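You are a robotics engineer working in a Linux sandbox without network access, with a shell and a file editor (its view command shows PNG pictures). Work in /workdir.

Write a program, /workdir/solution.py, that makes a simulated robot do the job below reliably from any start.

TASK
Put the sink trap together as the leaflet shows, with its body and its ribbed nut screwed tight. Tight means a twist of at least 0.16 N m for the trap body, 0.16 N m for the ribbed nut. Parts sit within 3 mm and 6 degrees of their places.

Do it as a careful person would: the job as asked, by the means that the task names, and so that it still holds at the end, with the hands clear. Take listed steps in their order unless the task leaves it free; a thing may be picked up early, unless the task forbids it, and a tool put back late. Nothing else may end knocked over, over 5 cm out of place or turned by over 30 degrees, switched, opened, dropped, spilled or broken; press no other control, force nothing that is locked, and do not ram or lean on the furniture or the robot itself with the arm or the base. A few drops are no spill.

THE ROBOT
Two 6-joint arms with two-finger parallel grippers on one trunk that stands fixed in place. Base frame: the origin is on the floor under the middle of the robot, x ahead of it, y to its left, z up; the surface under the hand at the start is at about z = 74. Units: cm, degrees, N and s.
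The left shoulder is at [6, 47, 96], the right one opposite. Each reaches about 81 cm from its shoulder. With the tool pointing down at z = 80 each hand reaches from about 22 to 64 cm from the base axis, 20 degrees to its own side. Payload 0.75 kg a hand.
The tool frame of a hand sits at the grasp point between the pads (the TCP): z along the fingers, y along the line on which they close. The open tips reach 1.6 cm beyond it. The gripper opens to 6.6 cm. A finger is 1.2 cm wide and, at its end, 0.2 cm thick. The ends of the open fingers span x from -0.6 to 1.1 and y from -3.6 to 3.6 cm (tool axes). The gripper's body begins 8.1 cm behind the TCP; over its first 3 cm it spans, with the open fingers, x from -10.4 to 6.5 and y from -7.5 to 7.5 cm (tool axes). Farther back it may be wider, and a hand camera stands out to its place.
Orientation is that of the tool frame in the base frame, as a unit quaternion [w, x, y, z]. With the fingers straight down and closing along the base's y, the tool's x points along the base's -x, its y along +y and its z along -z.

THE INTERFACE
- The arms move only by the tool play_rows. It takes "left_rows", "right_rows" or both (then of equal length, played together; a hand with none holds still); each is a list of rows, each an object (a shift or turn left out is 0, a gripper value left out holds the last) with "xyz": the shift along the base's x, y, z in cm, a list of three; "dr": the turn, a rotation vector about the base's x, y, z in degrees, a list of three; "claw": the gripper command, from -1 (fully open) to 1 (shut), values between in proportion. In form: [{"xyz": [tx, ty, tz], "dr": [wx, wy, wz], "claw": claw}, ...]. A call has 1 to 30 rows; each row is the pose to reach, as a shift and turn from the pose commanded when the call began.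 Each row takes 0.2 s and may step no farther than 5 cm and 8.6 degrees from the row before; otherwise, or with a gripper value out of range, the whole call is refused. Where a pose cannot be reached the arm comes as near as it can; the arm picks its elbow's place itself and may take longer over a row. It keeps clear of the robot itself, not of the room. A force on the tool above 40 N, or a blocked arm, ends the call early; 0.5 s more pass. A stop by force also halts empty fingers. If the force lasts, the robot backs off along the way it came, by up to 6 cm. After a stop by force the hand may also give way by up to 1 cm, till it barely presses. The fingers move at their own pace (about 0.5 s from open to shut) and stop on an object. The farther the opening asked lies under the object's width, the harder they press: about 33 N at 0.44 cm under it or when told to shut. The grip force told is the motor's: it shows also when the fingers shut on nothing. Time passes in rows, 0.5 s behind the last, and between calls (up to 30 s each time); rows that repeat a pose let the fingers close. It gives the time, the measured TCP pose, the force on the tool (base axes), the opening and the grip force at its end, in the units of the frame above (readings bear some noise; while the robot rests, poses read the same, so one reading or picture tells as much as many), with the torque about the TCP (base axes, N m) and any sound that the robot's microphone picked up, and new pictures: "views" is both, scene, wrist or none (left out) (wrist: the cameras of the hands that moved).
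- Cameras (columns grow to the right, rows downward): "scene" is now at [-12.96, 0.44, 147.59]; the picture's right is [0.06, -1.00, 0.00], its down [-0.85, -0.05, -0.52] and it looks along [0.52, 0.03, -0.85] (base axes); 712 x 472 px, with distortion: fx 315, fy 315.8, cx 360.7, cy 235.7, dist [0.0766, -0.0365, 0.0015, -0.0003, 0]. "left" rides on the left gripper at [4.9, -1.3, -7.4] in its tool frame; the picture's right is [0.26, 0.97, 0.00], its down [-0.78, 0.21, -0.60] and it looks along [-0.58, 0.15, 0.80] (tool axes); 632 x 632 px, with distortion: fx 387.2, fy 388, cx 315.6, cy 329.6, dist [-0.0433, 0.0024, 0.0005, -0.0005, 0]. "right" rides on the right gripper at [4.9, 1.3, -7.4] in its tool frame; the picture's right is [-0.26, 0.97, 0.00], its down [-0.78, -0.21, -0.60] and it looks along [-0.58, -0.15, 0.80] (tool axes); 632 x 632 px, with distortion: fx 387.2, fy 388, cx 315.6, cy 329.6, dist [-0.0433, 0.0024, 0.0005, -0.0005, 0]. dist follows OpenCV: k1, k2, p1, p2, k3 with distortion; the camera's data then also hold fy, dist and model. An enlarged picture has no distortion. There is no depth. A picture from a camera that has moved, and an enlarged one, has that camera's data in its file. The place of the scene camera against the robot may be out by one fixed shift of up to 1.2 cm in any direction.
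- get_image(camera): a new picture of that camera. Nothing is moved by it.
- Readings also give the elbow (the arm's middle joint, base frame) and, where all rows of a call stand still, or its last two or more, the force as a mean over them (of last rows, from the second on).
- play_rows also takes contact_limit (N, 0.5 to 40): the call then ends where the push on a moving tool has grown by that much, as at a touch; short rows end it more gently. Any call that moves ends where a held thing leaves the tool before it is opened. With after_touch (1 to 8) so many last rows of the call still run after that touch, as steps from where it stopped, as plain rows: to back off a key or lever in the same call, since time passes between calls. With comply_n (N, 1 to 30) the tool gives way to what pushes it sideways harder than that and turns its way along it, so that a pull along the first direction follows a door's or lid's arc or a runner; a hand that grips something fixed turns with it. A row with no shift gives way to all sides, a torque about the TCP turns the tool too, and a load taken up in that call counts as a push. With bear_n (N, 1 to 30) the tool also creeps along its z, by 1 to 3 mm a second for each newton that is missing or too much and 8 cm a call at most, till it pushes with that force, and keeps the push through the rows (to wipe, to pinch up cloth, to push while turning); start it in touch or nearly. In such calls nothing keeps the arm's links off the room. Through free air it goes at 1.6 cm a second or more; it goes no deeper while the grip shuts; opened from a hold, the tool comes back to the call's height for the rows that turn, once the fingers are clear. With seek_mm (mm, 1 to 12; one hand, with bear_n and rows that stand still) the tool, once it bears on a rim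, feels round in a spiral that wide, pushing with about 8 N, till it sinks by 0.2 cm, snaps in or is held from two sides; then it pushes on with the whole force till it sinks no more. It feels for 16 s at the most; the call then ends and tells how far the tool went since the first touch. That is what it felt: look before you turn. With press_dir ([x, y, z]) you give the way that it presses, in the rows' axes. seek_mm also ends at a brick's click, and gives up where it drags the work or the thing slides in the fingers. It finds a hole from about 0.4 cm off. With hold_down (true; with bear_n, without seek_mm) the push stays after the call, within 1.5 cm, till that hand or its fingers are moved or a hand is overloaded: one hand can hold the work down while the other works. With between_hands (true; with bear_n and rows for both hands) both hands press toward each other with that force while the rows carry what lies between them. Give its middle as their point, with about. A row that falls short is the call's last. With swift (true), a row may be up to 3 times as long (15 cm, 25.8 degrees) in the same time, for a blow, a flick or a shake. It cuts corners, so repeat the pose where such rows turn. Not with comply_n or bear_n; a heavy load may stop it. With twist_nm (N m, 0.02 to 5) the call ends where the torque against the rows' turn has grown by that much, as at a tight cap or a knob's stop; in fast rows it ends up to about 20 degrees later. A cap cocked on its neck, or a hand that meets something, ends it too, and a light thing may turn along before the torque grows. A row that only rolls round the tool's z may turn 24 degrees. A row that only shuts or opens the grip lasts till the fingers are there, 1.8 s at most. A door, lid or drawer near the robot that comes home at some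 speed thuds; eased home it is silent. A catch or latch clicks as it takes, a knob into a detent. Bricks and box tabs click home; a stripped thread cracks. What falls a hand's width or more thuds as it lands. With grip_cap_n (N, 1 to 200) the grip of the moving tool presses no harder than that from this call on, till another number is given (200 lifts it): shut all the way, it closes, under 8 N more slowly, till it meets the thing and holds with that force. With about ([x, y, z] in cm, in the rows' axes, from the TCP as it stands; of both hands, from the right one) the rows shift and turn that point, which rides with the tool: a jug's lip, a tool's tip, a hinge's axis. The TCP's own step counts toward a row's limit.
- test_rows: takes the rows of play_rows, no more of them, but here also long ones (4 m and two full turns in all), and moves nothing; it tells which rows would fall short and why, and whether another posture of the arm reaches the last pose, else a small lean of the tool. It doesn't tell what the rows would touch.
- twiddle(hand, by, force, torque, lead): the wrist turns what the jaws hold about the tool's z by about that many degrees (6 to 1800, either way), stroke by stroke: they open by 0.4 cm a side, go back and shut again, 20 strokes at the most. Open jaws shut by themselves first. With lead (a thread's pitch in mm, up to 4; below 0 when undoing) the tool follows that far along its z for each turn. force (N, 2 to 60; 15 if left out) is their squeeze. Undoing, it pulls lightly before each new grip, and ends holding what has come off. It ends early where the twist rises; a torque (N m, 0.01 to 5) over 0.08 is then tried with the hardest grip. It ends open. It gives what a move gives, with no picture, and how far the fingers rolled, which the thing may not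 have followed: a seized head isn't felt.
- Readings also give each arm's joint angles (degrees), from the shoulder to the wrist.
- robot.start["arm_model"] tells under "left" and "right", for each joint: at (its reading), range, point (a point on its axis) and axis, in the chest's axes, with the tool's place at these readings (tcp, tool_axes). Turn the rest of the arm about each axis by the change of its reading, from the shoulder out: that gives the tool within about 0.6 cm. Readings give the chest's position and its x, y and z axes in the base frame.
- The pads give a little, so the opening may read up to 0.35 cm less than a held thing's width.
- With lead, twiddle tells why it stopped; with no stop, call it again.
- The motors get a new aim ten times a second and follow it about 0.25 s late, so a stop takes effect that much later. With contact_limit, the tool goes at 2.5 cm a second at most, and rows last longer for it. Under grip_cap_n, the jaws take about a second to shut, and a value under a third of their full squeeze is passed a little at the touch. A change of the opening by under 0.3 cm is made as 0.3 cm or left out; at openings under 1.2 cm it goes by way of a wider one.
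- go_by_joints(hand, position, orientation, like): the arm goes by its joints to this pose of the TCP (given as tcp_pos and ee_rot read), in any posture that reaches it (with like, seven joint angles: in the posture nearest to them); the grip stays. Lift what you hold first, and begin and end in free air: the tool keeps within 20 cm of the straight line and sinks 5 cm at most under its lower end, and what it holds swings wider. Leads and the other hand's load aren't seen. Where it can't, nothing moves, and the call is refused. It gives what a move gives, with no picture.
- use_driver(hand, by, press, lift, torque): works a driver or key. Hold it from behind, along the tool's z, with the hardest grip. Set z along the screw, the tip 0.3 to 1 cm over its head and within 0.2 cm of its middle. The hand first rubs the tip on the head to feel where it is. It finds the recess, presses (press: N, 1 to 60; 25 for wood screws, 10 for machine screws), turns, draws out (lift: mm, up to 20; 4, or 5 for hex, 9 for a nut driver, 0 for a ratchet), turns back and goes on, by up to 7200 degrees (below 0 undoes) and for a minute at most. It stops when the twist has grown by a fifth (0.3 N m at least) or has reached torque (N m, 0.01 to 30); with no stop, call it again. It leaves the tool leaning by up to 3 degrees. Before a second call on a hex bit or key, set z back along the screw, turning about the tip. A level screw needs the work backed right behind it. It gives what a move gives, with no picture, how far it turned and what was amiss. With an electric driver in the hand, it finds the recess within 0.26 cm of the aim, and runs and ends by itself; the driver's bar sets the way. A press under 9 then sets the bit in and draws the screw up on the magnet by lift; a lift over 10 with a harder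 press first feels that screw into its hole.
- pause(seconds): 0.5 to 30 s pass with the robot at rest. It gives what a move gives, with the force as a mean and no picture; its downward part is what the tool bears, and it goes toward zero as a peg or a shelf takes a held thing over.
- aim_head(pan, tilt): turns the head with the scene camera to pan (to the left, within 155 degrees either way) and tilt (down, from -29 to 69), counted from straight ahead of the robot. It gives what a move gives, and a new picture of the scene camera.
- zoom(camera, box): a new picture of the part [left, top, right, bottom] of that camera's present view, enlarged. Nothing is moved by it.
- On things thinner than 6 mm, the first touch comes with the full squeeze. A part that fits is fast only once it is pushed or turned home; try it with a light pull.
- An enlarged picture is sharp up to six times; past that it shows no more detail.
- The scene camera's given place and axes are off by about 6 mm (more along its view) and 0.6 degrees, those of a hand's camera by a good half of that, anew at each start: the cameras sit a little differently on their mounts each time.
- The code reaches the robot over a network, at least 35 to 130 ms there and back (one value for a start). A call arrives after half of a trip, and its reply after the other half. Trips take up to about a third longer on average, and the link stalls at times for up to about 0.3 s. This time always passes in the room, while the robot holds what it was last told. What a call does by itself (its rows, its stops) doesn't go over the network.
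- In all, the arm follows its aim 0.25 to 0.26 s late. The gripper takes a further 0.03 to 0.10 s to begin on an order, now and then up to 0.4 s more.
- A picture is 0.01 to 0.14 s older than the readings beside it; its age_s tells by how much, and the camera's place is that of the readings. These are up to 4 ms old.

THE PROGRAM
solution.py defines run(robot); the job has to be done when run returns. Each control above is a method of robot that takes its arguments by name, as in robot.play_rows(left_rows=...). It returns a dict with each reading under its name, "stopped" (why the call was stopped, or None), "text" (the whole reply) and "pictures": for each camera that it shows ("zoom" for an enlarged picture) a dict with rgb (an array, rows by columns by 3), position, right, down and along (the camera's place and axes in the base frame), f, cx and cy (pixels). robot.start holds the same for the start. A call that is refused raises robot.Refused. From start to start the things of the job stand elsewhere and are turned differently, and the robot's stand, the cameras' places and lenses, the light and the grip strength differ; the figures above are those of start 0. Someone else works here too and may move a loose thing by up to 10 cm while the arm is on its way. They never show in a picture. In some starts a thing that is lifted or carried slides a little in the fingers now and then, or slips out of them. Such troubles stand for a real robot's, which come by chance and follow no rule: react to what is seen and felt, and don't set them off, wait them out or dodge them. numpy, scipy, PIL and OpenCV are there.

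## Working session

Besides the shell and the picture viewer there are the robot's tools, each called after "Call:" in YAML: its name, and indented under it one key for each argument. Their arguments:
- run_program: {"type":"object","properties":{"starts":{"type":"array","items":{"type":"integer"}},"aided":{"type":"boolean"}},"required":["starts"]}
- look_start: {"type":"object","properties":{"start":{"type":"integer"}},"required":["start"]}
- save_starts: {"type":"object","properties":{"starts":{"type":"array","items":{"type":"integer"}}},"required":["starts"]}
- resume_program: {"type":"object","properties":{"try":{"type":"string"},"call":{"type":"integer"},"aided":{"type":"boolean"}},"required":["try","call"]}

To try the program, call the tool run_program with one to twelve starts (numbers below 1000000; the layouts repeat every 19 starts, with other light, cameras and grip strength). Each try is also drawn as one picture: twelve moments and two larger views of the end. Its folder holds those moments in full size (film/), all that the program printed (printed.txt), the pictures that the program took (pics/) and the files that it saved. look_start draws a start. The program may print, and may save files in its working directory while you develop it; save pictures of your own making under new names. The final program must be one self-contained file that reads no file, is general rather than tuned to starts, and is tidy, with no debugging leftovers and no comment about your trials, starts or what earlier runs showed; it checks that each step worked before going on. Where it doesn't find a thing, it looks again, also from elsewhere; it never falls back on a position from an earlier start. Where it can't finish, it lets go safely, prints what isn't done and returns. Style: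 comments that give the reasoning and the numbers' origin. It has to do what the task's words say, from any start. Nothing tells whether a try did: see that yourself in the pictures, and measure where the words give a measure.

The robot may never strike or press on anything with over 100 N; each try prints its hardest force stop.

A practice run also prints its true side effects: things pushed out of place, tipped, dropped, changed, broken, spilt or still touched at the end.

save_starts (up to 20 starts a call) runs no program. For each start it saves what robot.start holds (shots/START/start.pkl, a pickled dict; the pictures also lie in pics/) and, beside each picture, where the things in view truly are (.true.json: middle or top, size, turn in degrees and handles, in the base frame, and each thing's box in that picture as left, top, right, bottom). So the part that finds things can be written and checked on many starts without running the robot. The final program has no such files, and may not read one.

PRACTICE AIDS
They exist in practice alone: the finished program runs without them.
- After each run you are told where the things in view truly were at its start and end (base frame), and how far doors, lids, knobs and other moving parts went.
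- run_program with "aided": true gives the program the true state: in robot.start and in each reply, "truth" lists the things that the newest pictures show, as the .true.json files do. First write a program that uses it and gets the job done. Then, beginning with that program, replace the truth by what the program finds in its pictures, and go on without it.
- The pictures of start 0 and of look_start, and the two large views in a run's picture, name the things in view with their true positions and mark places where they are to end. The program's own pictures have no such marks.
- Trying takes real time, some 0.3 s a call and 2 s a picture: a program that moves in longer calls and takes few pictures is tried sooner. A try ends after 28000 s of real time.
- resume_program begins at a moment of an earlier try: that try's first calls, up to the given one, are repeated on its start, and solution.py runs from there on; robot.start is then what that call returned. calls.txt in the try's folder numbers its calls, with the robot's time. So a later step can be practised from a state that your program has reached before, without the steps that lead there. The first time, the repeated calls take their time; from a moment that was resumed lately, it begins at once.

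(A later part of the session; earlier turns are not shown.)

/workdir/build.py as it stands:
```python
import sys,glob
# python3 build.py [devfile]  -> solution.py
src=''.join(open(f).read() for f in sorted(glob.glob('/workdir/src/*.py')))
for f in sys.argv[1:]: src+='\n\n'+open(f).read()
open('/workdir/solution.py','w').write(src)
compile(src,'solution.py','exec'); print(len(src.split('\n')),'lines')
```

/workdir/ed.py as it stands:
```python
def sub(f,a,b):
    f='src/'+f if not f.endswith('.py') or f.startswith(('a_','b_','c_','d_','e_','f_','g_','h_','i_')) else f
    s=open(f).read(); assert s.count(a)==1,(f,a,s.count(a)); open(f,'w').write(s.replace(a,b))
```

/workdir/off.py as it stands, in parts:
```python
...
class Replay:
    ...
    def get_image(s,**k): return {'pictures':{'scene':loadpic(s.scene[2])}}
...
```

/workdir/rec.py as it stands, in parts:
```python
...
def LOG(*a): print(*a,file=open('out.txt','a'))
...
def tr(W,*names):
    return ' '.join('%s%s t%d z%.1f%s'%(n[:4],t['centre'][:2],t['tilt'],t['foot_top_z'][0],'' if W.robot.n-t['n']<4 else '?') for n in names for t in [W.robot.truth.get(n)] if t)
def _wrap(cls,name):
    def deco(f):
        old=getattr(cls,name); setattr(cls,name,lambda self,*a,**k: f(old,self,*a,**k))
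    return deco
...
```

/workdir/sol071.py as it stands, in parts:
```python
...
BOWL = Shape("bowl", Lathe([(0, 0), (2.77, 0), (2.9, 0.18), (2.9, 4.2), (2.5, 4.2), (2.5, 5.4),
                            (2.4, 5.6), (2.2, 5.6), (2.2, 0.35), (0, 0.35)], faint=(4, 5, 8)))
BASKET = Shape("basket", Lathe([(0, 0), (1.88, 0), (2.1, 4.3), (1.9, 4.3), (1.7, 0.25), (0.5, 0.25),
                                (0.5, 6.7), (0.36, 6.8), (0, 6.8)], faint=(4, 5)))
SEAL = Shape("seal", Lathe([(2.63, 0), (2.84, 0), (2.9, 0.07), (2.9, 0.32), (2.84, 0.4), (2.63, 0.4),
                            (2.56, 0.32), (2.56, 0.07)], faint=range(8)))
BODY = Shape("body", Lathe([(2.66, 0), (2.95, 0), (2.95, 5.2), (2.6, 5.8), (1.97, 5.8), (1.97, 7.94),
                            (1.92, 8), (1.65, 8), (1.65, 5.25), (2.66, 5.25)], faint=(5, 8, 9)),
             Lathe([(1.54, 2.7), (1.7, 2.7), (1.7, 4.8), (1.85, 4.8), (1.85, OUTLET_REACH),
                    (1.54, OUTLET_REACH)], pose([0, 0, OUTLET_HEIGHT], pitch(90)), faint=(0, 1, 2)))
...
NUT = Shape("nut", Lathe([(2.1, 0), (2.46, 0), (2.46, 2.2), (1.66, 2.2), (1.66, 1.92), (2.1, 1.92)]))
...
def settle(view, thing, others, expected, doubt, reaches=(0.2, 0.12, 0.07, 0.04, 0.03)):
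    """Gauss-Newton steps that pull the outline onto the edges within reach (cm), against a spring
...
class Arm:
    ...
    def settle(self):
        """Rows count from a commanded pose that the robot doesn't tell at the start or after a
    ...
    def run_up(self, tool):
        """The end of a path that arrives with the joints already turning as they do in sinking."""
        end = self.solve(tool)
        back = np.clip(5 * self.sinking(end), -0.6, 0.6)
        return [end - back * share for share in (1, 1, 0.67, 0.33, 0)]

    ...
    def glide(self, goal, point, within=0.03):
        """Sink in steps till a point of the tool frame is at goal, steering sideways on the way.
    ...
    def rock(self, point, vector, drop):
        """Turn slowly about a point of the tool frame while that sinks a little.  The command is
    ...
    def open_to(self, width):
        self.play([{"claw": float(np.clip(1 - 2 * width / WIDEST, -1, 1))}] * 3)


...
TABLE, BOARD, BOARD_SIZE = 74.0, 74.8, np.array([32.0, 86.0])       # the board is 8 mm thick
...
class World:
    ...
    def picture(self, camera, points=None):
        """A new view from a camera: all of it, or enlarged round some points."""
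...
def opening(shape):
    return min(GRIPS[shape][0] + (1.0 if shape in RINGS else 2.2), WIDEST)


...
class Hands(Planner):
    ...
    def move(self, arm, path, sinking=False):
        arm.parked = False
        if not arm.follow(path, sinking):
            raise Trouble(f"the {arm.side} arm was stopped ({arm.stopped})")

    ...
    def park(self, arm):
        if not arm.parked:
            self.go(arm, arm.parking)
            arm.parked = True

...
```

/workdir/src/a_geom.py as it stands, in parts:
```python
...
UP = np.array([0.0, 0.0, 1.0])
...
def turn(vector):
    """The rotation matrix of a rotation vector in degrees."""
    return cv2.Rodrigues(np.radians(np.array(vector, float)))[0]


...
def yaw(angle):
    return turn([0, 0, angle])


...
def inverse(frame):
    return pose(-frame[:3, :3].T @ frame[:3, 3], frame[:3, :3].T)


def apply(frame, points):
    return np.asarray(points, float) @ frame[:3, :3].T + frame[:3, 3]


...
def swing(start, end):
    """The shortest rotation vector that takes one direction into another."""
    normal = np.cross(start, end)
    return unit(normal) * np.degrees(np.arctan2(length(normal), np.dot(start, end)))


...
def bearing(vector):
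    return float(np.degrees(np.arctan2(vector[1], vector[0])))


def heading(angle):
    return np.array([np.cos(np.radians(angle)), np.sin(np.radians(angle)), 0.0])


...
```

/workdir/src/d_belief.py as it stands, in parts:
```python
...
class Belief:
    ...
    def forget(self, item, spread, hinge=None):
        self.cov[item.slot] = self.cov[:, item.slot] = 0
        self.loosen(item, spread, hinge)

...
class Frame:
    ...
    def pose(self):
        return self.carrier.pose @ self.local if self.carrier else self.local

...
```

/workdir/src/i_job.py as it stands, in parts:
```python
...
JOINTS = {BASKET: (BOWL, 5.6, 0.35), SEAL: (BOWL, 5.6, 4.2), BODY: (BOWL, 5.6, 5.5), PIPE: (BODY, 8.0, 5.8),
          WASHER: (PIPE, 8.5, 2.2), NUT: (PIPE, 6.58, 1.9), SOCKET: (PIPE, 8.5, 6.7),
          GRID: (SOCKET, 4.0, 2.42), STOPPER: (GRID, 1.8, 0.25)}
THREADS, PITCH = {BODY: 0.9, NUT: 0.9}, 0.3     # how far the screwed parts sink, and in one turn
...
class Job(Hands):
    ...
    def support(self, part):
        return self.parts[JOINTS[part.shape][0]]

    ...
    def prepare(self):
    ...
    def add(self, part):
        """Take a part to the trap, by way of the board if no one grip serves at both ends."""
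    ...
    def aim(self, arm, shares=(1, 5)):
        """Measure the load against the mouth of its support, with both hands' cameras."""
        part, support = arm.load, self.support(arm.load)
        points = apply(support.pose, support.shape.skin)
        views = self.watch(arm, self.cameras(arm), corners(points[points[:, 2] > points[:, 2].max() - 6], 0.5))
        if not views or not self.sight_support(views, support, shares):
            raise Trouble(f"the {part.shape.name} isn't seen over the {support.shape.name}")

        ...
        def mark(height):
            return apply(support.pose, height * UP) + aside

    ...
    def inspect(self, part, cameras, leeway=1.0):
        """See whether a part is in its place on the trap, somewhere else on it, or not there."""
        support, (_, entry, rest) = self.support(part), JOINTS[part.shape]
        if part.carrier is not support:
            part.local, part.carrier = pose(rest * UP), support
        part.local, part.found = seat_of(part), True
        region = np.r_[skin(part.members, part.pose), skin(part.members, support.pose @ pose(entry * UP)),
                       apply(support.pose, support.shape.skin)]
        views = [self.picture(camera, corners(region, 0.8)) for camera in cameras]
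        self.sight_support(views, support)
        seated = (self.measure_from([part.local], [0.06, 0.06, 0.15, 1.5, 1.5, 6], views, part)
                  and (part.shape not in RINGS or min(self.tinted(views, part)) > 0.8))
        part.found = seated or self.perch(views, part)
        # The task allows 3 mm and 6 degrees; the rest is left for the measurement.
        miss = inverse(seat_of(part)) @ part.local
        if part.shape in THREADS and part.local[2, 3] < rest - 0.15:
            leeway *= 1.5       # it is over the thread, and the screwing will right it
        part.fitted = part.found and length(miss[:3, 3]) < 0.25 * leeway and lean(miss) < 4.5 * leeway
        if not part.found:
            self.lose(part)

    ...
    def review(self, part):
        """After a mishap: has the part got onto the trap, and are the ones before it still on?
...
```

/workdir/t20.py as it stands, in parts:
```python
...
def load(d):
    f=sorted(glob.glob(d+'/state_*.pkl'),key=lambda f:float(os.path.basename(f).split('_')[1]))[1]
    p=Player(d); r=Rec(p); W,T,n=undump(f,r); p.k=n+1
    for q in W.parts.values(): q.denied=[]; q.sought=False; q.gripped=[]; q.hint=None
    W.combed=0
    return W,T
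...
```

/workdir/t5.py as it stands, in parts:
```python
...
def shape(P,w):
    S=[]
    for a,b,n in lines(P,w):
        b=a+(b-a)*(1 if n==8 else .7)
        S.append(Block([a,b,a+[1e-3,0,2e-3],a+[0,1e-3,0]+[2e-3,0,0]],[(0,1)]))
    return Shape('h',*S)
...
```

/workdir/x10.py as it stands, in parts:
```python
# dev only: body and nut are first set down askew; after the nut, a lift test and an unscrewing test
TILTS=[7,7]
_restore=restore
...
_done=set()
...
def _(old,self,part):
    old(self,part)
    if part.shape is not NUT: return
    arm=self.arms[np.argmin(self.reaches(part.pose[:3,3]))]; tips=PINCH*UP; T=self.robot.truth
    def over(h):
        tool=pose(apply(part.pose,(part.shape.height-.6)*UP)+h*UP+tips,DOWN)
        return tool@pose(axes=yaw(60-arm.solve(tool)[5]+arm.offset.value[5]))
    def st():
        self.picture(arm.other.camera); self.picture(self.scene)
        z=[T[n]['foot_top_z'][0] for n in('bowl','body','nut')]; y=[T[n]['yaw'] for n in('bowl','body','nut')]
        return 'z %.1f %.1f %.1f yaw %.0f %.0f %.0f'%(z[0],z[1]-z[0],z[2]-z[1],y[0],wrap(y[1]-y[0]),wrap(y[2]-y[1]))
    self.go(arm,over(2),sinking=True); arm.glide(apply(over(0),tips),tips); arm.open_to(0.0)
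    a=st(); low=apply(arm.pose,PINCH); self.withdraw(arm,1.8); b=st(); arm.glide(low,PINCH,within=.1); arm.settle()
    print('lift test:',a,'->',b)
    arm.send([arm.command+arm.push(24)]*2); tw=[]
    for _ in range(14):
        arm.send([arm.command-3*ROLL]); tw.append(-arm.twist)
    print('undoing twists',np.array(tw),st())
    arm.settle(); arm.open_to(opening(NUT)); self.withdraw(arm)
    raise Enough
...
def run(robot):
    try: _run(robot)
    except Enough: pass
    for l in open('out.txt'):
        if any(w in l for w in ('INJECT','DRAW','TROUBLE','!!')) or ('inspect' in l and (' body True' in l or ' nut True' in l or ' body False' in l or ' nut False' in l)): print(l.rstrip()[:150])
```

Call:
resume_program:
  try: "055_start202"
  call: 173
  aided: true

```text
start 202: the program ran to its end; ended at 1069 s after 451 calls; force stops 0; side effects: none; picture: runs/076_start202/film.png
truly, at the start (base frame, cm): dirt basket middle [57.5, 32.8, 78.2], turned 48.0 degrees; trap seal middle [34.5, 16.5, 75.8], turned -90.0 degrees; inlet pipe middle [54.4, 11.7, 79.0], turned 135.0 degrees; pipe washer middle [34.5, -13.5, 75.9], turned -90.0 degrees; waste socket middle [48.8, -8.8, 76.8], turned 100.0 degrees; waste grid middle [43.2, -40.6, 75.7], turned -14.0 degrees; waste stopper middle [35.7, -20.7, 76.4], turned 91.0 degrees; trap body middle [45.4, 23.2, 77.4], turned 86.0 degrees; ribbed nut middle [48.0, -31.0, 75.9], turned 5.0 degrees; trap bowl middle [47.0, 1.5, 77.6], turned -90.0 degrees; prep board middle [43.0, 1.5, 74.8], turned -90.0 degrees
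truly, at the end (base frame, cm): trap seal middle [29.3, -5.4, 79.2], turned 158.0 degrees; inlet pipe middle [29.3, -5.4, 89.5], turned 71.0 degrees; pipe washer middle [29.3, -5.4, 87.7], turned -118.0 degrees; waste socket middle [48.8, -8.8, 76.8], turned 100.0 degrees; waste grid middle [43.2, -40.6, 75.7], turned -14.0 degrees; waste stopper middle [35.7, -20.7, 76.4], turned 91.0 degrees; trap body middle [27.9, -5.3, 83.4], turned 175.0 degrees; ribbed nut middle [29.3, -5.4, 87.3], turned -134.0 degrees; trap bowl middle [29.3, -5.4, 77.6], turned 154.0 degrees; prep board middle [43.0, 1.5, 74.8], turned -90.0 degrees
lift test: z 74.8 4.6 6.8 yaw 120 12 51 -> z 76.3 4.6 6.8 yaw 120 12 51
undoing twists [0.05 0.03 0.03 0.05 0.02 0.09 0.16 0.18 0.22 0.19 0.24 0.19 0.14 0.09] z 74.8 4.6 6.8 yaw 154 21 51
  INJECT body 7.0 256 body[31.2, -1.8] t6 z80.2 bowl[31.0, -0.4] t1 z74.8
  inspect 217 body True True [-0.02  0.02  5.55] lean 0.3 body[31.7, -1.8] t0 z80.3 bowl[31.1, -0.5] t0 z74.8
  inspect 233 body True True [0.01 0.02 5.53] lean 0.3 body[31.7, -1.8] t0 z80.3 bowl[31.1, -0.5] t0 z74.8
  inspect 251 body True True [ 0.02 -0.04  5.26] lean 0.1 body[32.3, -0.9] t0 z80.1 bowl[30.9, -0.7] t0 z74.8
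  inspect 271 body True True [ 0.   -0.    5.03] lean 0.1 body[31.5, 0.2] t0 z79.8 bowl[30.7, -1.0] t0 z74.8
  inspect 290 body True True [-0.    0.02  4.8 ] lean 0.2 body[29.7, -0.3] t0 z79.6 bowl[30.5, -1.4] t0 z74.8
  inspect 308 body True True [-0.02  0.02  4.66] lean 0.2 body[31.4, -2.8] t0 z79.5 bowl[30.4, -1.8] t0 z74.8
  inspect 329 body True True [-0.01  0.01  4.6 ] lean 0.3 body[29.1, -3.1] t0 z79.4 bowl[30.3, -2.3] t0 z74.8
  INJECT nut 7.0 264 nut[30.2, -2.1] t7 z87.0 pipe[30.2, -2.0] t3 z85.2
  inspect 469 nut True True [-0.    0.03  1.92] lean 1.1 nut[30.4, -2.3] t0 z87.1 pipe[30.4, -2.3] t0 z85.2
  inspect 482 nut True True [0.02 0.01 1.95] lean 1.0 nut[30.4, -2.3] t0 z87.1 pipe[30.4, -2.3] t0 z85.2
  inspect 498 nut True True [0.02 0.01 1.77] lean 0.8 nut[30.3, -2.7] t0 z87.0 pipe[30.3, -2.7] t0 z85.2
  inspect 517 nut True True [ 0.05 -0.03  1.51] lean 0.7 nut[30.2, -3.0] t0 z86.7 pipe[30.2, -2.9] t0 z85.2
  inspect 536 nut True True [-0.02  0.02  1.29] lean 0.4 nut[29.9, -3.5] t0 z86.5 pipe[29.9, -3.5] t0 z85.2
  inspect 555 nut True True [-0.01  0.02  1.09] lean 0.8 nut[29.8, -4.1] t0 z86.3 pipe[29.8, -4.1] t0 z85.2
  inspect 580 nut True True [0.   0.06 1.  ] lean 1.2 nut[29.6, -5.1] t0 z86.2 pipe[29.6, -5.1] t0 z85.2
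```

```bash
cd /workdir && cp sol071.py solution.py; grep "stroke" runs/076_start202/out.txt | cut -c1-260; grep -l "twist\|torque" p*.py x*.py; for d in runs/0[0-3]*; do if grep -qi "twist\|torq\|yaw" $d/printed.txt 2>/dev/null; then echo $d $(wc -l < $d/printed.txt); fi; done | tr '\n' ';'
```

```text
  stroke 246 1 0.00 -150:0.02/17 -91:0.09/18 -30:0.08/18 30:0.07/15 90:0.07/16 149:0.06/19
  stroke 266 1 0.00 -150:0.11/19 -90:0.10/15 -31:0.12/16 30:0.07/16 90:0.08/17 150:0.08/21
  stroke 285 1 0.00 -150:0.05/21 -91:0.10/13 -31:0.06/17 29:0.01/16 89:0.09/20 149:0.07/17
  stroke 303 1 0.00 -150:-0.02/20 -91:0.06/17 -30:0.05/16 29:0.05/18
  stroke 324 1 0.37 -150:0.09/21 -91:0.07/23 -57:-0.09/7 -58:0.02/3 -57:-0.05/2 -57:0.04/22 -53:0.34/18 -47:0.41/23
  stroke 493 1 0.00 -150:0.01/20 -91:0.10/16 -31:0.08/18 29:0.07/17
  stroke 512 1 0.00 -150:0.03/24 -91:0.12/24 -31:0.11/22 29:0.08/18 89:0.11/24 149:0.12/20
  stroke 531 1 0.00 -150:0.02/20 -91:0.11/16 -31:0.14/16 30:0.04/15 90:0.04/18 150:0.11/18
  stroke 550 1 0.00 -150:0.01/16 -90:0.04/16 -31:0.08/14 29:0.07/20 89:0.08/16
  stroke 575 1 0.33 -150:0.03/19 -91:0.08/16 -31:0.21/19 -31:-0.07/2 -31:0.01/26 -27:0.24/21 -21:0.30/19 -15:0.22/16 -9:0.26/19 -3:0.32/21 3:0.34/20
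p6.py
pc.py
x1.py
x10.py
runs/002_start0 46;runs/004_start0 127;
```

```bash
cd /workdir && python3 - <<'E'
import pickle,numpy as np
log=pickle.load(open('runs/076_start202/log.pkl','rb'))
T={}
last=None
for i,(n,k,c) in enumerate(log):
    for t in c.get('truth') or []: T[t['name'].split()[-1]]=t
    if c.get('truth') and all(x in T for x in('bowl','body','nut')):
        w=lambda a:(a+180)%360-180
        s=(T['bowl']['yaw'],w(T['body']['yaw']-T['bowl']['yaw']),w(T['nut']['yaw']-T['body']['yaw']),T['body']['foot_top_z'][0],T['nut']['foot_top_z'][0])
        names=[t['name'].split()[-1] for t in c['truth']]
        if s!=last and 'bowl' in names and 'body' in names: print(i+173,c.get('time_s'),s); last=s
print(T['body'])
E
```

```text
173 284.3 (-106.0, -168.0, -81.0, 73.7, 74.8)
195 322.2 (-106.0, -167.0, -82.0, 73.7, 74.8)
196 323.9 (-106.0, -167.0, -82.0, 75.5, 74.8)
198 330.8 (-106.0, 47.0, 64.0, 83.9, 74.8)
199 334.0 (-106.0, 45.0, 66.0, 83.4, 74.8)
201 341.9 (-106.0, 45.0, 66.0, 83.3, 74.8)
204 344.6 (-106.0, 45.0, 66.0, 80.6, 74.8)
205 346.0 (-106.0, 45.0, 66.0, 80.5, 74.8)
207 348.8 (-106.0, 45.0, 66.0, 80.2, 74.8)
214 354.8 (-108.0, 43.0, 70.0, 80.3, 74.8)
241 409.1 (-108.0, 39.0, 74.0, 80.3, 74.8)
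242 411.4 (-108.0, -20.0, 133.0, 80.2, 74.8)
243 413.8 (-109.0, -80.0, -166.0, 80.2, 74.8)
244 416.1 (-109.0, -140.0, -106.0, 80.1, 74.8)
245 418.5 (-110.0, 161.0, -46.0, 80.1, 74.8)
246 420.9 (-110.0, 101.0, 14.0, 80.0, 74.8)
247 421.7 (-110.0, 101.0, 14.0, 80.1, 74.8)
261 451.6 (-110.0, 106.0, 9.0, 80.0, 74.8)
262 453.9 (-112.0, 49.0, 68.0, 80.0, 74.8)
263 456.3 (-112.0, -10.0, 127.0, 79.9, 74.8)
264 458.7 (-114.0, -69.0, -172.0, 79.9, 74.8)
265 461.0 (-116.0, -127.0, -112.0, 79.8, 74.8)
266 463.4 (-116.0, 173.0, -52.0, 79.8, 74.8)
267 464.2 (-117.0, 174.0, -52.0, 79.8, 74.8)
279 491.9 (-116.0, 173.0, -52.0, 79.8, 74.8)
280 492.8 (-116.0, 174.0, -53.0, 79.8, 74.8)
281 495.6 (-121.0, 125.0, 1.0, 79.8, 74.8)
282 498.0 (-123.0, 67.0, 61.0, 79.7, 74.8)
283 500.4 (-125.0, 9.0, 121.0, 79.6, 74.8)
284 502.7 (-128.0, -48.0, -179.0, 79.6, 74.8)
285 505.1 (-131.0, -105.0, -119.0, 79.5, 74.8)
287 507.2 (-131.0, -105.0, -119.0, 79.6, 74.8)
300 535.7 (-130.0, -105.0, -120.0, 79.6, 74.8)
301 538.1 (-132.0, -155.0, -68.0, 79.5, 74.8)
302 540.5 (-133.0, 145.0, -7.0, 79.5, 74.8)
303 542.8 (-135.0, 88.0, 52.0, 79.4, 74.8)
305 545.1 (-135.0, 88.0, 52.0, 79.5, 74.8)
316 566.8 (-135.0, 88.0, 52.0, 79.4, 74.8)
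318 570.1 (-135.0, 28.0, 112.0, 79.4, 74.8)
319 572.1 (-151.0, 13.0, 143.0, 79.4, 74.8)
322 574.6 (-152.0, 13.0, 144.0, 79.4, 74.8)
323 575.4 (-155.0, 12.0, 148.0, 79.4, 74.8)
324 576.1 (-161.0, 13.0, 153.0, 79.4, 74.8)
439 757.5 (-161.0, 13.0, 153.0, 79.4, 76.7)
441 764.3 (-161.0, 13.0, 58.0, 79.4, 96.7)
442 767.9 (-161.0, 13.0, 47.0, 79.4, 95.5)
443 772.5 (-161.0, 13.0, 47.0, 79.4, 95.3)
446 774.9 (-161.0, 13.0, 47.0, 79.4, 93.1)
447 776.2 (-161.0, 13.0, 47.0, 79.4, 92.6)
448 777.6 (-161.0, 13.0, 47.0, 79.4, 92.4)
449 779.0 (-161.0, 13.0, 47.0, 79.4, 92.1)
450 780.3 (-161.0, 13.0, 47.0, 79.4, 91.9)
453 782.1 (-161.0, 13.0, 47.0, 79.4, 91.0)
454 783.5 (-161.0, 13.0, 47.0, 79.4, 89.9)
455 784.9 (-161.0, 13.0, 48.0, 79.4, 89.2)
456 786.2 (-161.0, 13.0, 47.0, 79.4, 88.7)
457 787.6 (-161.0, 13.0, 47.0, 79.4, 88.6)
458 789.0 (-161.0, 13.0, 48.0, 79.4, 88.2)
459 790.3 (-161.0, 13.0, 48.0, 79.4, 88.1)
460 795.3 (-161.0, 13.0, 48.0, 79.4, 87.0)
461 796.7 (-161.0, 12.0, 49.0, 79.4, 87.0)
463 799.4 (-161.0, 12.0, 48.0, 79.4, 87.0)
464 800.7 (-162.0, 13.0, 49.0, 79.4, 87.0)
466 802.2 (-162.0, 13.0, 49.0, 79.4, 87.1)
490 846.8 (-162.0, 13.0, 50.0, 79.4, 87.1)
491 849.1 (-166.0, 13.0, 0.0, 79.4, 87.1)
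492 851.5 (-167.0, 13.0, -59.0, 79.3, 87.0)
493 853.9 (-170.0, 13.0, -116.0, 79.3, 87.0)
494 854.7 (-170.0, 13.0, -117.0, 79.4, 87.0)
495 856.1 (-170.0, 13.0, -116.0, 79.4, 87.0)
508 881.4 (-170.0, 13.0, -176.0, 79.4, 86.9)
509 883.8 (-170.0, 12.0, 125.0, 79.3, 86.8)
510 886.1 (-172.0, 12.0, 67.0, 79.3, 86.8)
511 888.5 (-174.0, 13.0, 8.0, 79.4, 86.8)
512 890.8 (-174.0, 13.0, -52.0, 79.4, 86.7)
527 924.0 (-178.0, 13.0, -100.0, 79.4, 86.7)
528 926.4 (-179.0, 13.0, -160.0, 79.3, 86.6)
529 928.7 (176.0, 13.0, 145.0, 79.3, 86.6)
530 931.1 (173.0, 12.0, 89.0, 79.3, 86.5)
531 933.5 (170.0, 13.0, 31.0, 79.3, 86.4)
532 934.3 (170.0, 13.0, 31.0, 79.3, 86.5)
533 935.7 (170.0, 13.0, 31.0, 79.4, 86.5)
546 965.1 (170.0, 13.0, 32.0, 79.4, 86.5)
547 967.5 (164.0, 13.0, -17.0, 79.3, 86.4)
548 969.9 (163.0, 13.0, -76.0, 79.3, 86.4)
549 972.3 (161.0, 13.0, -133.0, 79.3, 86.3)
550 974.7 (158.0, 13.0, 169.0, 79.3, 86.3)
552 976.9 (158.0, 13.0, 169.0, 79.4, 86.3)
565 1003.8 (158.0, 12.0, 169.0, 79.3, 86.3)
566 1006.2 (154.0, 13.0, 111.0, 79.3, 86.2)
567 1008.5 (145.0, 12.0, 61.0, 79.4, 86.2)
568 1009.4 (144.0, 13.0, 60.0, 79.4, 86.2)
570 1011.1 (141.0, 13.0, 59.0, 79.4, 86.2)
571 1011.9 (137.0, 12.0, 58.0, 79.4, 86.2)
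572 1012.6 (134.0, 12.0, 55.0, 79.4, 86.2)
573 1013.4 (128.0, 12.0, 55.0, 79.4, 86.2)
574 1014.1 (126.0, 11.0, 52.0, 79.4, 86.2)
575 1014.9 (121.0, 11.0, 51.0, 79.4, 86.2)
576 1015.7 (120.0, 12.0, 51.0, 79.4, 86.2)
593 1040.1 (120.0, 12.0, 51.0, 80.9, 87.7)
596 1041.6 (120.0, 12.0, 51.0, 80.9, 87.8)
597 1043.0 (120.0, 12.0, 51.0, 80.5, 87.3)
598 1044.3 (120.0, 12.0, 51.0, 79.9, 86.8)
599 1045.7 (120.0, 12.0, 51.0, 79.8, 86.6)
600 1047.0 (120.0, 12.0, 51.0, 79.7, 86.6)
601 1048.4 (120.0, 12.0, 51.0, 79.6, 86.5)
602 1049.8 (120.0, 12.0, 51.0, 79.4, 86.2)
605 1052.9 (121.0, 11.0, 52.0, 79.3, 86.2)
606 1053.6 (123.0, 12.0, 51.0, 79.3, 86.2)
607 1054.4 (127.0, 11.0, 51.0, 79.3, 86.2)
608 1055.3 (130.0, 11.0, 51.0, 79.3, 86.2)
609 1056.1 (133.0, 11.0, 52.0, 79.4, 86.2)
610 1056.9 (136.0, 12.0, 51.0, 79.4, 86.2)
611 1057.7 (139.0, 12.0, 51.0, 79.4, 86.2)
612 1058.4 (142.0, 12.0, 51.0, 79.4, 86.2)
613 1059.2 (145.0, 11.0, 52.0, 79.4, 86.2)
614 1059.9 (147.0, 12.0, 52.0, 79.4, 86.2)
615 1060.7 (150.0, 12.0, 52.0, 79.4, 86.2)
616 1061.5 (152.0, 13.0, 51.0, 79.4, 86.2)
617 1062.2 (153.0, 15.0, 51.0, 79.4, 86.2)
618 1063.0 (153.0, 18.0, 52.0, 79.4, 86.2)
619 1063.7 (154.0, 21.0, 51.0, 79.4, 86.2)
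{'name': 'trap body', 'centre': [27.9, -5.3, 83.4], 'size': [8.8, 5.9, 8.0], 'yaw': 175.0, 'tilt': 0, 'foot_top_z': [79.4, 87.4]}
```

```bash
cd /workdir && grep -n "    def prepare" -A32 src/i_job.py; sed -n '/^class World/,/def picture/p' src/f_world.py; grep -n "def trap" -A6 src/f_world.py;  grep -n "def find_board" -A45 src/f_world.py | head -90
```

```text
45:    def prepare(self):
46-        for arm in self.arms:
47-            arm.settle()
48-            self.move(arm, arm.by_joints(arm.angles, arm.solve(arm.parking)))
49-            arm.parked = True
50-        self.find_board()
51-        self.survey()
52-        for arm in self.arms:
53-            self.calibrate(arm)
54-        self.find_board()       # the scene camera's error is known by now, too
55-        self.survey()
56-        # Each ring lies on two bars that run along x, 1 cm past it on either side.
57-        self.bars = [self.parts[ring].pose[:3, 3] + [(x * (ring.radius + 1), y * ring.radius, -0.1)
58-                                                     for x in np.linspace(-1, 1, 9) for y in (-0.42, 0.42)]
59-                     for ring in RINGS if self.parts[ring].found]
60-        self.prepared = True
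61-
62-    def stand(self, bowl):
63-        """The trap is built where both hands reach it and have room; the bowl is taken there."""
64-        self.site = bowl.pose[:3, 3]
65-        best = min(self.places(1.0, -4.2), key=self.site_cost)
66-        # Moving it is worth a small gain at first, and only a large one once it is loaded.  With the
67-        # body on, it is too tall and top-heavy to be carried by the bowl.
68-        gain = self.site_cost(self.site) - self.site_cost(best)
69-        if not self.parts[BODY].fitted and (lean(bowl.pose) > 3 or gain > (4 if bowl.fitted else 0.7)):
70-            goals = spins(pose(best))
71-            plan = self.plan(bowl, bowl.pose, goals, 0)
72-            if plan.arm or len(self.trap()) < 2:    # a loaded one that can't be taken is left where it is
73-                self.site, bowl.fitted = best, len(self.trap()) > 1
74-                return self.shift(bowl, plan if plan.arm else self.relay(bowl, goals))
75-        bowl.fitted = True
76-
77-    def add(self, part):
class World:
    def __init__(self, robot):
        self.robot, self.belief = robot, Belief()
        self.arms = [Arm(robot, side, self.belief) for side in ("left", "right")]
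        for arm, other in zip(self.arms, self.arms[::-1]):
            arm.other = other
            # The task gives the mounts' errors: some 3 mm and 0.3 degrees.
            arm.camera = self.belief.add(Camera(arm.side, robot.start["pictures"][arm.side], arm),
                                         [0.3, 0.3, 0.4, 0.3, 0.3, 0.3])
            arm.fingers = self.belief.add(Part(FINGERS[1], fingers_at(WIDEST), arm), 0.0)
        picture = robot.aim_head(pan=0, tilt=50)["pictures"]["scene"]
        self.scene = self.belief.add(Camera("scene", picture), [1.0, 1.0, 1.0, 0.7, 0.7, 0.7])
        self.parts = {shape: self.belief.add(Part(shape), 0.0) for shape in PARTS}
        self.board = None       # its near right and far left corners
        self.bars = []          # points on the bars that the rings lie on
        self.site = None        # where the trap is built
        self.prepared = False   # whether the arms' errors have been learnt
        self.combed = 0         # how often the hands' cameras have searched the board

    def picture(self, camera, points=None):
182:    def trap(self):
183-        return [part for part in self.parts.values() if part.fitted]
184-
185-    def lose(self, part):
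186-        """A part isn't where it was, and so neither is what it carried."""
187-        part.found, part.fitted, part.carrier, part.tight = False, False, None, 0.0
188-        for other in self.parts.values():
148:    def find_board(self):
149-        """The board is the rectangle of its size that is bluest inside its rim against outside."""
150-        view = self.picture(self.scene)
151-        ground = np.stack(np.meshgrid(np.arange(10, 90, 0.5), np.arange(-70, 70, 0.5), [BOARD],
152-                                      indexing="ij"), -1)[:, :, 0]
153-        pixels = view.project(ground.reshape(-1, 3)).reshape(*ground.shape[:2], 2).astype(np.float32)
154-        colour = np.log(cv2.remap(view.rgb, pixels, None, cv2.INTER_LINEAR) + 10.0)
155-        sizes = [(2 * BOARD_SIZE[::-1] + more).astype(int) for more in (-7, 1, 9)]      # bands of 2 cm
156-        sums = [cv2.boxFilter(colour[..., 2] - colour[..., 0], -1, size.tolist(), normalize=False)
157-                for size in sizes]
158-        inside, outside = np.diff(sums, axis=0) / np.diff(np.prod(sizes, axis=1))[:, None, None]
159-        best = np.unravel_index(np.argmax(inside - outside), inside.shape)
160-        if (inside - outside)[best] < 0.1:      # the board gives about 0.3
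161-            raise Trouble("the board isn't to be seen")
162-        self.board = ground[best][:2] + np.outer([-0.5, 0.5], BOARD_SIZE)
163-
164-    def level(self, points, margin=0.0):
165-        """The height of what lies under some points: the board, taken wider by margin, or the table."""
166-        over = np.all((points[..., :2] > self.board[0] - margin) & (points[..., :2] < self.board[1] + margin), -1)
167-        return np.where(over, BOARD, TABLE)
168-
169-    def places(self, step, margin):
170-        """Points step apart all over the board and a margin round it."""
171-        xs, ys = (np.linspace(low - margin, high + margin, int((high - low + 2 * margin) / step) + 2)
172-                  for low, high in self.board.T)
173-        return np.array([(x, y, BOARD) for x in xs for y in ys])
174-
175-    def tiles(self):
176-        """Four enlarged views that cover the board, and overlap by more than any part's size."""
177-        x, y = self.board.mean(0)
178-        return [self.picture(self.scene, np.array([(x + dx, y + along + dy, z) for dy in (-17, 17)
179-                                                   for dx, z in ((-21, TABLE), (21, TABLE + 6))]))
180-                for along in (-33, -11, 11, 33)]
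181-
182-    def trap(self):
183-        return [part for part in self.parts.values() if part.fitted]
184-
185-    def lose(self, part):
186-        """A part isn't where it was, and so neither is what it carried."""
187-        part.found, part.fitted, part.carrier, part.tight = False, False, None, 0.0
188-        for other in self.parts.values():
189-            if other.carrier is part:
190-                self.lose(other)
191-
192-    def with_riders(self, part):
193-        """A part, and for the bowl all that is fitted to it."""
```

```bash
cd /workdir && cat > x11.py <<'E'
# dev only: the real askew body of 072_start145 (resumed at call 213); the world is set up from the truth
TILTS=[0,0]; _done.update(THREADS); LAST=BODY
def restore(robot):
    W=_restore(robot) if glob.glob('/workdir/runs/*/state_%.2f_*.pkl'%robot.start['time_s']) and robot.start['time_s']>360 else None
    if W: return W
    robot.start=dict(robot.start,pictures={s:robot.get_image(camera=s)['pictures'][s] for s in('left','right')})
    W=Job(robot); T=robot.truth; LOG(T['body'],T['bowl'])
    W.board=np.array([43.0,1.5])+np.outer([-.5,.5],BOARD_SIZE)
    bowl=W.parts[BOWL]; bowl.local=pose([*T['bowl']['centre'][:2],BOARD]); bowl.found=bowl.fitted=True; bowl.finder=W.scene; W.site=bowl.pose[:3,3]
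    W.belief.forget(bowl,[.1,.1,.02,.1,.1,.1])
    for s in (BASKET,SEAL,BODY):
        p=W.parts[s]; p.carrier=bowl; p.found=p.fitted=True
        p.local=pose(JOINTS[s][2]*UP,yaw(bearing(np.r_[np.subtract(T['body']['centre'][:2],T['bowl']['centre'][:2]),0])))
    for a in W.arms: a.settle()
    for a in W.arms: W.park(a)
    Job.prepare.__closure__[0].cell_contents if 0 else None
    W.prepare()
    W.parts[BODY].fitted=False; W.review(W.parts[BODY])
    return W
E
python3 - <<'E'
s=open('/workdir/x10.py').read()
s=s.replace("TILTS=[7,7]","TILTS=[7,7]; LAST=NUT").replace("if part.shape is not NUT: return\n    arm=","if part.shape is not LAST: return\n    arm=").replace("arm.open_to(opening(NUT))","arm.open_to(opening(LAST))")
open('/workdir/x10.py','w').write(s)
E
sed -i '/__closure__/d' x11.py; python3 build.py rec.py x10.py x11.py
```

```text
2460 lines
```

Call:
resume_program:
  try: "072_start145"
  call: 213
  aided: true

```text
start 145: the program ran to its end; ended at 712 s after 205 calls; force stops 0; side effects: none; picture: runs/077_start145/film.png
truly, at the start (base frame, cm): dirt basket middle [57.5, 32.8, 78.2], turned 48.0 degrees; trap seal middle [34.5, 16.5, 75.8], turned -90.0 degrees; inlet pipe middle [54.4, 11.7, 79.0], turned 135.0 degrees; pipe washer middle [34.5, -13.5, 75.9], turned -90.0 degrees; waste socket middle [48.8, -8.8, 76.8], turned 100.0 degrees; waste grid middle [43.2, -40.6, 75.7], turned -14.0 degrees; waste stopper middle [35.7, -20.7, 76.4], turned 91.0 degrees; trap body middle [45.4, 23.2, 77.4], turned 86.0 degrees; ribbed nut middle [48.0, -31.0, 75.9], turned 5.0 degrees; trap bowl middle [47.0, 1.5, 77.6], turned -90.0 degrees; prep board middle [43.0, 1.5, 74.8], turned -90.0 degrees; leaflet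 middle [74.2, 5.0, 87.3], turned -86.0 degrees
truly, at the end (base frame, cm): dirt basket middle [30.4, -1.6, 78.6], turned 10.0 degrees; trap seal middle [30.2, -1.6, 79.2], turned -94.0 degrees; inlet pipe middle [54.4, 11.7, 79.0], turned 135.0 degrees; pipe washer middle [34.5, -13.5, 75.9], turned -90.0 degrees; waste socket middle [48.8, -8.8, 76.8], turned 100.0 degrees; waste grid middle [43.2, -40.6, 75.7], turned -14.0 degrees; waste stopper middle [35.7, -20.7, 76.4], turned 91.0 degrees; trap body middle [30.5, -2.9, 83.4], turned -83.0 degrees; ribbed nut middle [48.0, -31.0, 75.9], turned 5.0 degrees; trap bowl middle [30.3, -1.5, 77.6], turned -71.0 degrees; prep board middle [43.0, 1.5, 74.8], turned -90.0 degrees; leaflet middle [74.2, 5.0, 87.3], turned -86.0 degrees
lift test: z 74.8 4.6 -4.6 yaw -100 -16 121 -> z 76.3 4.6 -6.1 yaw -100 -16 121
undoing twists [-0.01  0.05  0.04  0.04  0.04  0.15  0.11  0.2   0.28  0.31  0.28  0.2   0.3   0.13] z 74.8 4.6 -4.6 yaw -71 -12 88
  inspect 47 body True True [-0.25  0.21  5.3 ] lean 5.2 body[32.2, -1.9] t8 z78.9 bowl[31.2, -0.2] t0 z74.8
  inspect 62 body True True [-0.06  0.34  5.15] lean 5.6 body[32.2, -1.9] t8 z78.9 bowl[31.2, -0.2] t0 z74.8
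  DRAW 78 87.66/19 87.69/-1 88.94/-1 88.95/1 88.51/4 88.49/8 88.49/11 88.48/11 88.47/14
  inspect 83 body True True [ 0.02 -0.05  5.59] lean 0.9 body[32.0, -1.2] t0 z80.3 bowl[31.3, 0.0] t0 z74.8
  inspect 100 body True True [0.   0.03 5.33] lean 0.3 body[32.7, -0.1] t0 z80.1 bowl[31.3, -0.1] t0 z74.8
  inspect 120 body True True [0.   0.01 5.06] lean 0.1 body[31.9, 1.0] t0 z79.8 bowl[31.2, -0.3] t0 z74.8
  inspect 139 body True True [0.01 0.01 4.8 ] lean 0.0 body[30.3, 0.8] t0 z79.6 bowl[31.1, -0.4] t0 z74.8
  inspect 162 body True True [ 0.02 -0.    4.61] lean 0.1 body[30.3, -2.3] t0 z79.4 bowl[30.9, -1.0] t0 z74.8
```

```bash
cd /workdir && cat > e3.py <<'E'
from ed import sub
sub('i_job.py','''        if part.shape in THREADS and part.local[2, 3] < rest - 0.15:
            leeway *= 1.5       # it is over the thread, and the screwing will right it
''','''        if part.shape in THREADS and part.local[2, 3] < rest:
            leeway *= 2.5       # over its thread it can cock by 11 degrees; the screwing rights it
''')
E
python3 e3.py
cat > x12.py <<'E'
# dev only: body and nut are let go above their threads, a little askew
_done.update(THREADS); _done2=set(); DROP={BODY:(0.5,3),NUT:(1.5,0)}
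@_wrap(Job,'insert')
def _(old,self,arm,goal):
    part,support,(_,entry,rest)=arm.load,self.support(arm.load),JOINTS[arm.load.shape]
    if part.shape not in THREADS or part.shape in _done2: return old(self,arm,goal)
    _done2.add(part.shape)
    rng=np.random.default_rng(int(abs(support.pose[0,3])*1000)+(part.shape is NUT)); a=rng.uniform(0,360)
    drop,tilt=DROP[part.shape] if DROP else ((rng.uniform(.3,.7),rng.uniform(0,8)) if part.shape is BODY else (rng.uniform(.8,3),0))
    self.aim(arm); mark=lambda h: apply(support.pose,h*UP)
    axes=turn(tilt*heading(a))@turn(swing(goal[:3,2],support.pose[:3,2]))@goal[:3,:3]
    self.move(arm,arm.run_up(pose(mark(entry+1.6),axes)@inverse(part.local)),sinking=True)
    arm.glide(mark(entry+(.25 if part.shape is NUT else .7)),part.local[:3,3]); self.aim(arm)
    arm.glide(mark(rest+drop),part.local[:3,3])
    LOG('  INJECT',part.shape.name,'%.1f %.1f %.0f'%(drop,tilt,a),tr(self,part.shape.name,support.shape.name))
E
cat > x13.py <<'E'
@_wrap(Job,'add')
def _(old,self,part):
    try: old(self,part)
    finally: raise Enough
E
python3 build.py rec.py x10.py x12.py x13.py
```

```text
2463 lines
```

Call:
resume_program:
  try: "055_start202"
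  call: 173
  aided: true

```text
start 202: the program ran to its end; ended at 355 s after 42 calls; force stops 0; side effects: none; picture: runs/078_start202/film.png
truly, at the start (base frame, cm): dirt basket middle [57.5, 32.8, 78.2], turned 48.0 degrees; trap seal middle [34.5, 16.5, 75.8], turned -90.0 degrees; inlet pipe middle [54.4, 11.7, 79.0], turned 135.0 degrees; pipe washer middle [34.5, -13.5, 75.9], turned -90.0 degrees; waste socket middle [48.8, -8.8, 76.8], turned 100.0 degrees; waste grid middle [43.2, -40.6, 75.7], turned -14.0 degrees; waste stopper middle [35.7, -20.7, 76.4], turned 91.0 degrees; trap body middle [45.4, 23.2, 77.4], turned 86.0 degrees; ribbed nut middle [48.0, -31.0, 75.9], turned 5.0 degrees; trap bowl middle [47.0, 1.5, 77.6], turned -90.0 degrees; prep board middle [43.0, 1.5, 74.8], turned -90.0 degrees
truly, at the end (base frame, cm): dirt basket middle [31.1, -0.5, 78.6], turned 10.0 degrees; trap seal middle [31.0, -0.5, 79.2], turned -101.0 degrees; inlet pipe middle [54.4, 11.7, 79.0], turned 135.0 degrees; pipe washer middle [34.5, -13.5, 75.9], turned -90.0 degrees; waste socket middle [48.8, -8.8, 76.8], turned 100.0 degrees; waste grid middle [43.2, -40.6, 75.7], turned -14.0 degrees; waste stopper middle [35.7, -20.7, 76.4], turned 91.0 degrees; trap body middle [31.7, -1.7, 84.3], turned -61.0 degrees; ribbed nut middle [48.0, -31.0, 75.9], turned 5.0 degrees; trap bowl middle [31.0, -0.4, 77.6], turned -106.0 degrees; prep board middle [43.0, 1.5, 74.8], turned -90.0 degrees; leaflet middle [74.2, 5.0, 87.3], turned -86.0 degrees
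  INJECT body 0.5 3.0 28 body[31.8, -2.1] t2 z80.5 bowl[31.0, -0.4] t0 z74.8
  inspect 215 body True True [-0.03  0.01  5.51] lean 0.3 body[31.7, -1.7] t0 z80.3 bowl[31.0, -0.4] t0 z74.8
```

```bash
cd /workdir && cat > x12.py <<'E'
# dev only: body and nut are first set down askew and off centre
_done.update(THREADS); _done2=set(); DROP={BODY:(0.12,10),NUT:(0,12)}
@_wrap(Job,'insert')
def _(old,self,arm,goal):
    part,support,(_,entry,rest)=arm.load,self.support(arm.load),JOINTS[arm.load.shape]
    if part.shape not in THREADS or part.shape in _done2: return old(self,arm,goal)
    _done2.add(part.shape)
    rng=np.random.default_rng(int(abs(support.pose[0,3])*1000)+(part.shape is NUT)); a=rng.uniform(0,360)
    off,tilt=DROP[part.shape] if DROP else ((rng.uniform(.05,.2),rng.uniform(8,12)) if part.shape is BODY else (0,rng.uniform(9,14)))
    self.aim(arm); mark=lambda h: apply(support.pose,h*UP)+off*heading(a-90)
    axes=turn(swing(goal[:3,2],support.pose[:3,2]))@goal[:3,:3]
    if part.shape is NUT:   # over the pipe first
        self.move(arm,arm.run_up(pose(mark(entry+1.3),axes)@inverse(part.local)),sinking=True)
        arm.glide(mark(entry+.25),part.local[:3,3]); self.aim(arm); arm.glide(mark(rest+1.0),part.local[:3,3])
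        arm.rock(apply(part.local,1.6*UP),tilt*heading(a),0.1)
    else:
        self.move(arm,arm.run_up(pose(mark(entry+1.8),turn(tilt*heading(a))@axes)@inverse(part.local)),sinking=True)
        arm.glide(mark(entry+.8),part.local[:3,3]); self.aim(arm)
    arm.glide(mark(rest-.5),part.local[:3,3])
    self.picture(arm.other.camera); LOG('  INJECT',part.shape.name,'%.2f %.1f %.0f'%(off,tilt,a),tr(self,part.shape.name,support.shape.name))
E
python3 build.py rec.py x10.py x12.py x13.py
```

```text
2468 lines
```

Call:
resume_program:
  try: "055_start202"
  call: 173
  aided: true

```text
start 202: the program ran to its end; ended at 360 s after 46 calls; force stops 0; side effects: none; picture: runs/079_start202/film.png
truly, at the start (base frame, cm): dirt basket middle [57.5, 32.8, 78.2], turned 48.0 degrees; trap seal middle [34.5, 16.5, 75.8], turned -90.0 degrees; inlet pipe middle [54.4, 11.7, 79.0], turned 135.0 degrees; pipe washer middle [34.5, -13.5, 75.9], turned -90.0 degrees; waste socket middle [48.8, -8.8, 76.8], turned 100.0 degrees; waste grid middle [43.2, -40.6, 75.7], turned -14.0 degrees; waste stopper middle [35.7, -20.7, 76.4], turned 91.0 degrees; trap body middle [45.4, 23.2, 77.4], turned 86.0 degrees; ribbed nut middle [48.0, -31.0, 75.9], turned 5.0 degrees; trap bowl middle [47.0, 1.5, 77.6], turned -90.0 degrees; prep board middle [43.0, 1.5, 74.8], turned -90.0 degrees
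truly, at the end (base frame, cm): dirt basket middle [31.1, -0.7, 78.6], turned 4.0 degrees; trap seal middle [31.2, -0.7, 79.2], turned -105.0 degrees; inlet pipe middle [54.4, 11.7, 79.0], turned 135.0 degrees; pipe washer middle [34.5, -13.5, 75.9], turned -90.0 degrees; waste socket middle [48.8, -8.8, 76.8], turned 100.0 degrees; waste grid middle [43.2, -40.6, 75.7], turned -14.0 degrees; waste stopper middle [35.7, -20.7, 76.4], turned 91.0 degrees; trap body middle [31.9, -1.9, 84.3], turned -62.0 degrees; ribbed nut middle [48.0, -31.0, 75.9], turned 5.0 degrees; trap bowl middle [31.2, -0.6, 77.6], turned -111.0 degrees; prep board middle [43.0, 1.5, 74.8], turned -90.0 degrees; leaflet middle [74.2, 5.0, 87.3], turned -86.0 degrees
  INJECT body 0.12 10.0 301 body[30.9, -2.3] t6 z80.2 bowl[30.9, -0.8] t6 z74.6
  inspect 219 body True True [ 0.01 -0.01  5.53] lean 0.1 body[31.9, -1.9] t0 z80.3 bowl[31.2, -0.6] t0 z74.8
```

```bash
cd /workdir && python3 - <<'E'
s=open('x12.py').read()
s=s.replace("DROP={BODY:(0.12,10),NUT:(0,12)}","DROP={BODY:(0.35,0),NUT:(0,12)}").replace("a=rng.uniform(0,360)","a=bearing(goal[:3,0])+90+(0 if DROP else rng.uniform(-50,50))").replace("arm.glide(mark(rest-.5),part.local[:3,3])","arm.glide(mark(rest+(.2 if tilt==0 else -.5)),part.local[:3,3])")
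open('x12.py','w').write(s)
E
python3 build.py rec.py x10.py x12.py x13.py
```

```text
2468 lines
```

Call:
resume_program:
  try: "055_start202"
  call: 173
  aided: true

```text
start 202: the program ran to its end; ended at 357 s after 44 calls; force stops 0; side effects: none; picture: runs/080_start202/film.png
truly, at the start (base frame, cm): dirt basket middle [57.5, 32.8, 78.2], turned 48.0 degrees; trap seal middle [34.5, 16.5, 75.8], turned -90.0 degrees; inlet pipe middle [54.4, 11.7, 79.0], turned 135.0 degrees; pipe washer middle [34.5, -13.5, 75.9], turned -90.0 degrees; waste socket middle [48.8, -8.8, 76.8], turned 100.0 degrees; waste grid middle [43.2, -40.6, 75.7], turned -14.0 degrees; waste stopper middle [35.7, -20.7, 76.4], turned 91.0 degrees; trap body middle [45.4, 23.2, 77.4], turned 86.0 degrees; ribbed nut middle [48.0, -31.0, 75.9], turned 5.0 degrees; trap bowl middle [47.0, 1.5, 77.6], turned -90.0 degrees; prep board middle [43.0, 1.5, 74.8], turned -90.0 degrees
truly, at the end (base frame, cm): dirt basket middle [31.1, -0.4, 78.6], turned 10.0 degrees; trap seal middle [31.0, -0.4, 79.2], turned -101.0 degrees; inlet pipe middle [54.4, 11.7, 79.0], turned 135.0 degrees; pipe washer middle [34.5, -13.5, 75.9], turned -90.0 degrees; waste socket middle [48.8, -8.8, 76.8], turned 100.0 degrees; waste grid middle [43.2, -40.6, 75.7], turned -14.0 degrees; waste stopper middle [35.7, -20.7, 76.4], turned 91.0 degrees; trap body middle [31.9, -2.3, 83.6], turned -61.0 degrees; ribbed nut middle [48.0, -31.0, 75.9], turned 5.0 degrees; trap bowl middle [31.0, -0.4, 77.6], turned -106.0 degrees; prep board middle [43.0, 1.5, 74.8], turned -90.0 degrees; leaflet middle [74.2, 5.0, 87.3], turned -86.0 degrees
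  INJECT body 0.35 0.0 29 body[31.8, -2.1] t1 z80.4 bowl[31.0, -0.4] t0 z74.8
  inspect 217 body True True [-0.01  0.1   5.  ] lean 8.9 body[31.9, -2.3] t9 z78.9 bowl[31.0, -0.4] t0 z74.8
```

```bash
cd /workdir && python3 - <<'E'
s=open('x12.py').read()
s=s.replace("DROP={BODY:(0.35,0),NUT:(0,12)}","DROP=None").replace("(rng.uniform(.05,.2),rng.uniform(8,12))","(rng.uniform(.22,.45),0)")
open('x12.py','w').write(s)
s=open('x10.py').read()
s=s.replace("""        if any(w in l for w in ('INJECT','DRAW','TROUBLE','!!')) or ('inspect' in l and (' body True' in l or ' nut True' in l or ' body False' in l or ' nut False' in l)): print(l.rstrip()[:150])""",
"""        if any(w in l for w in ('INJECT','DRAW','TROUBLE','!!')): print(l.rstrip()[:110])""")
open('x10.py','w').write(s)
E
python3 build.py rec.py x10.py x12.py
```

```text
2462 lines
```

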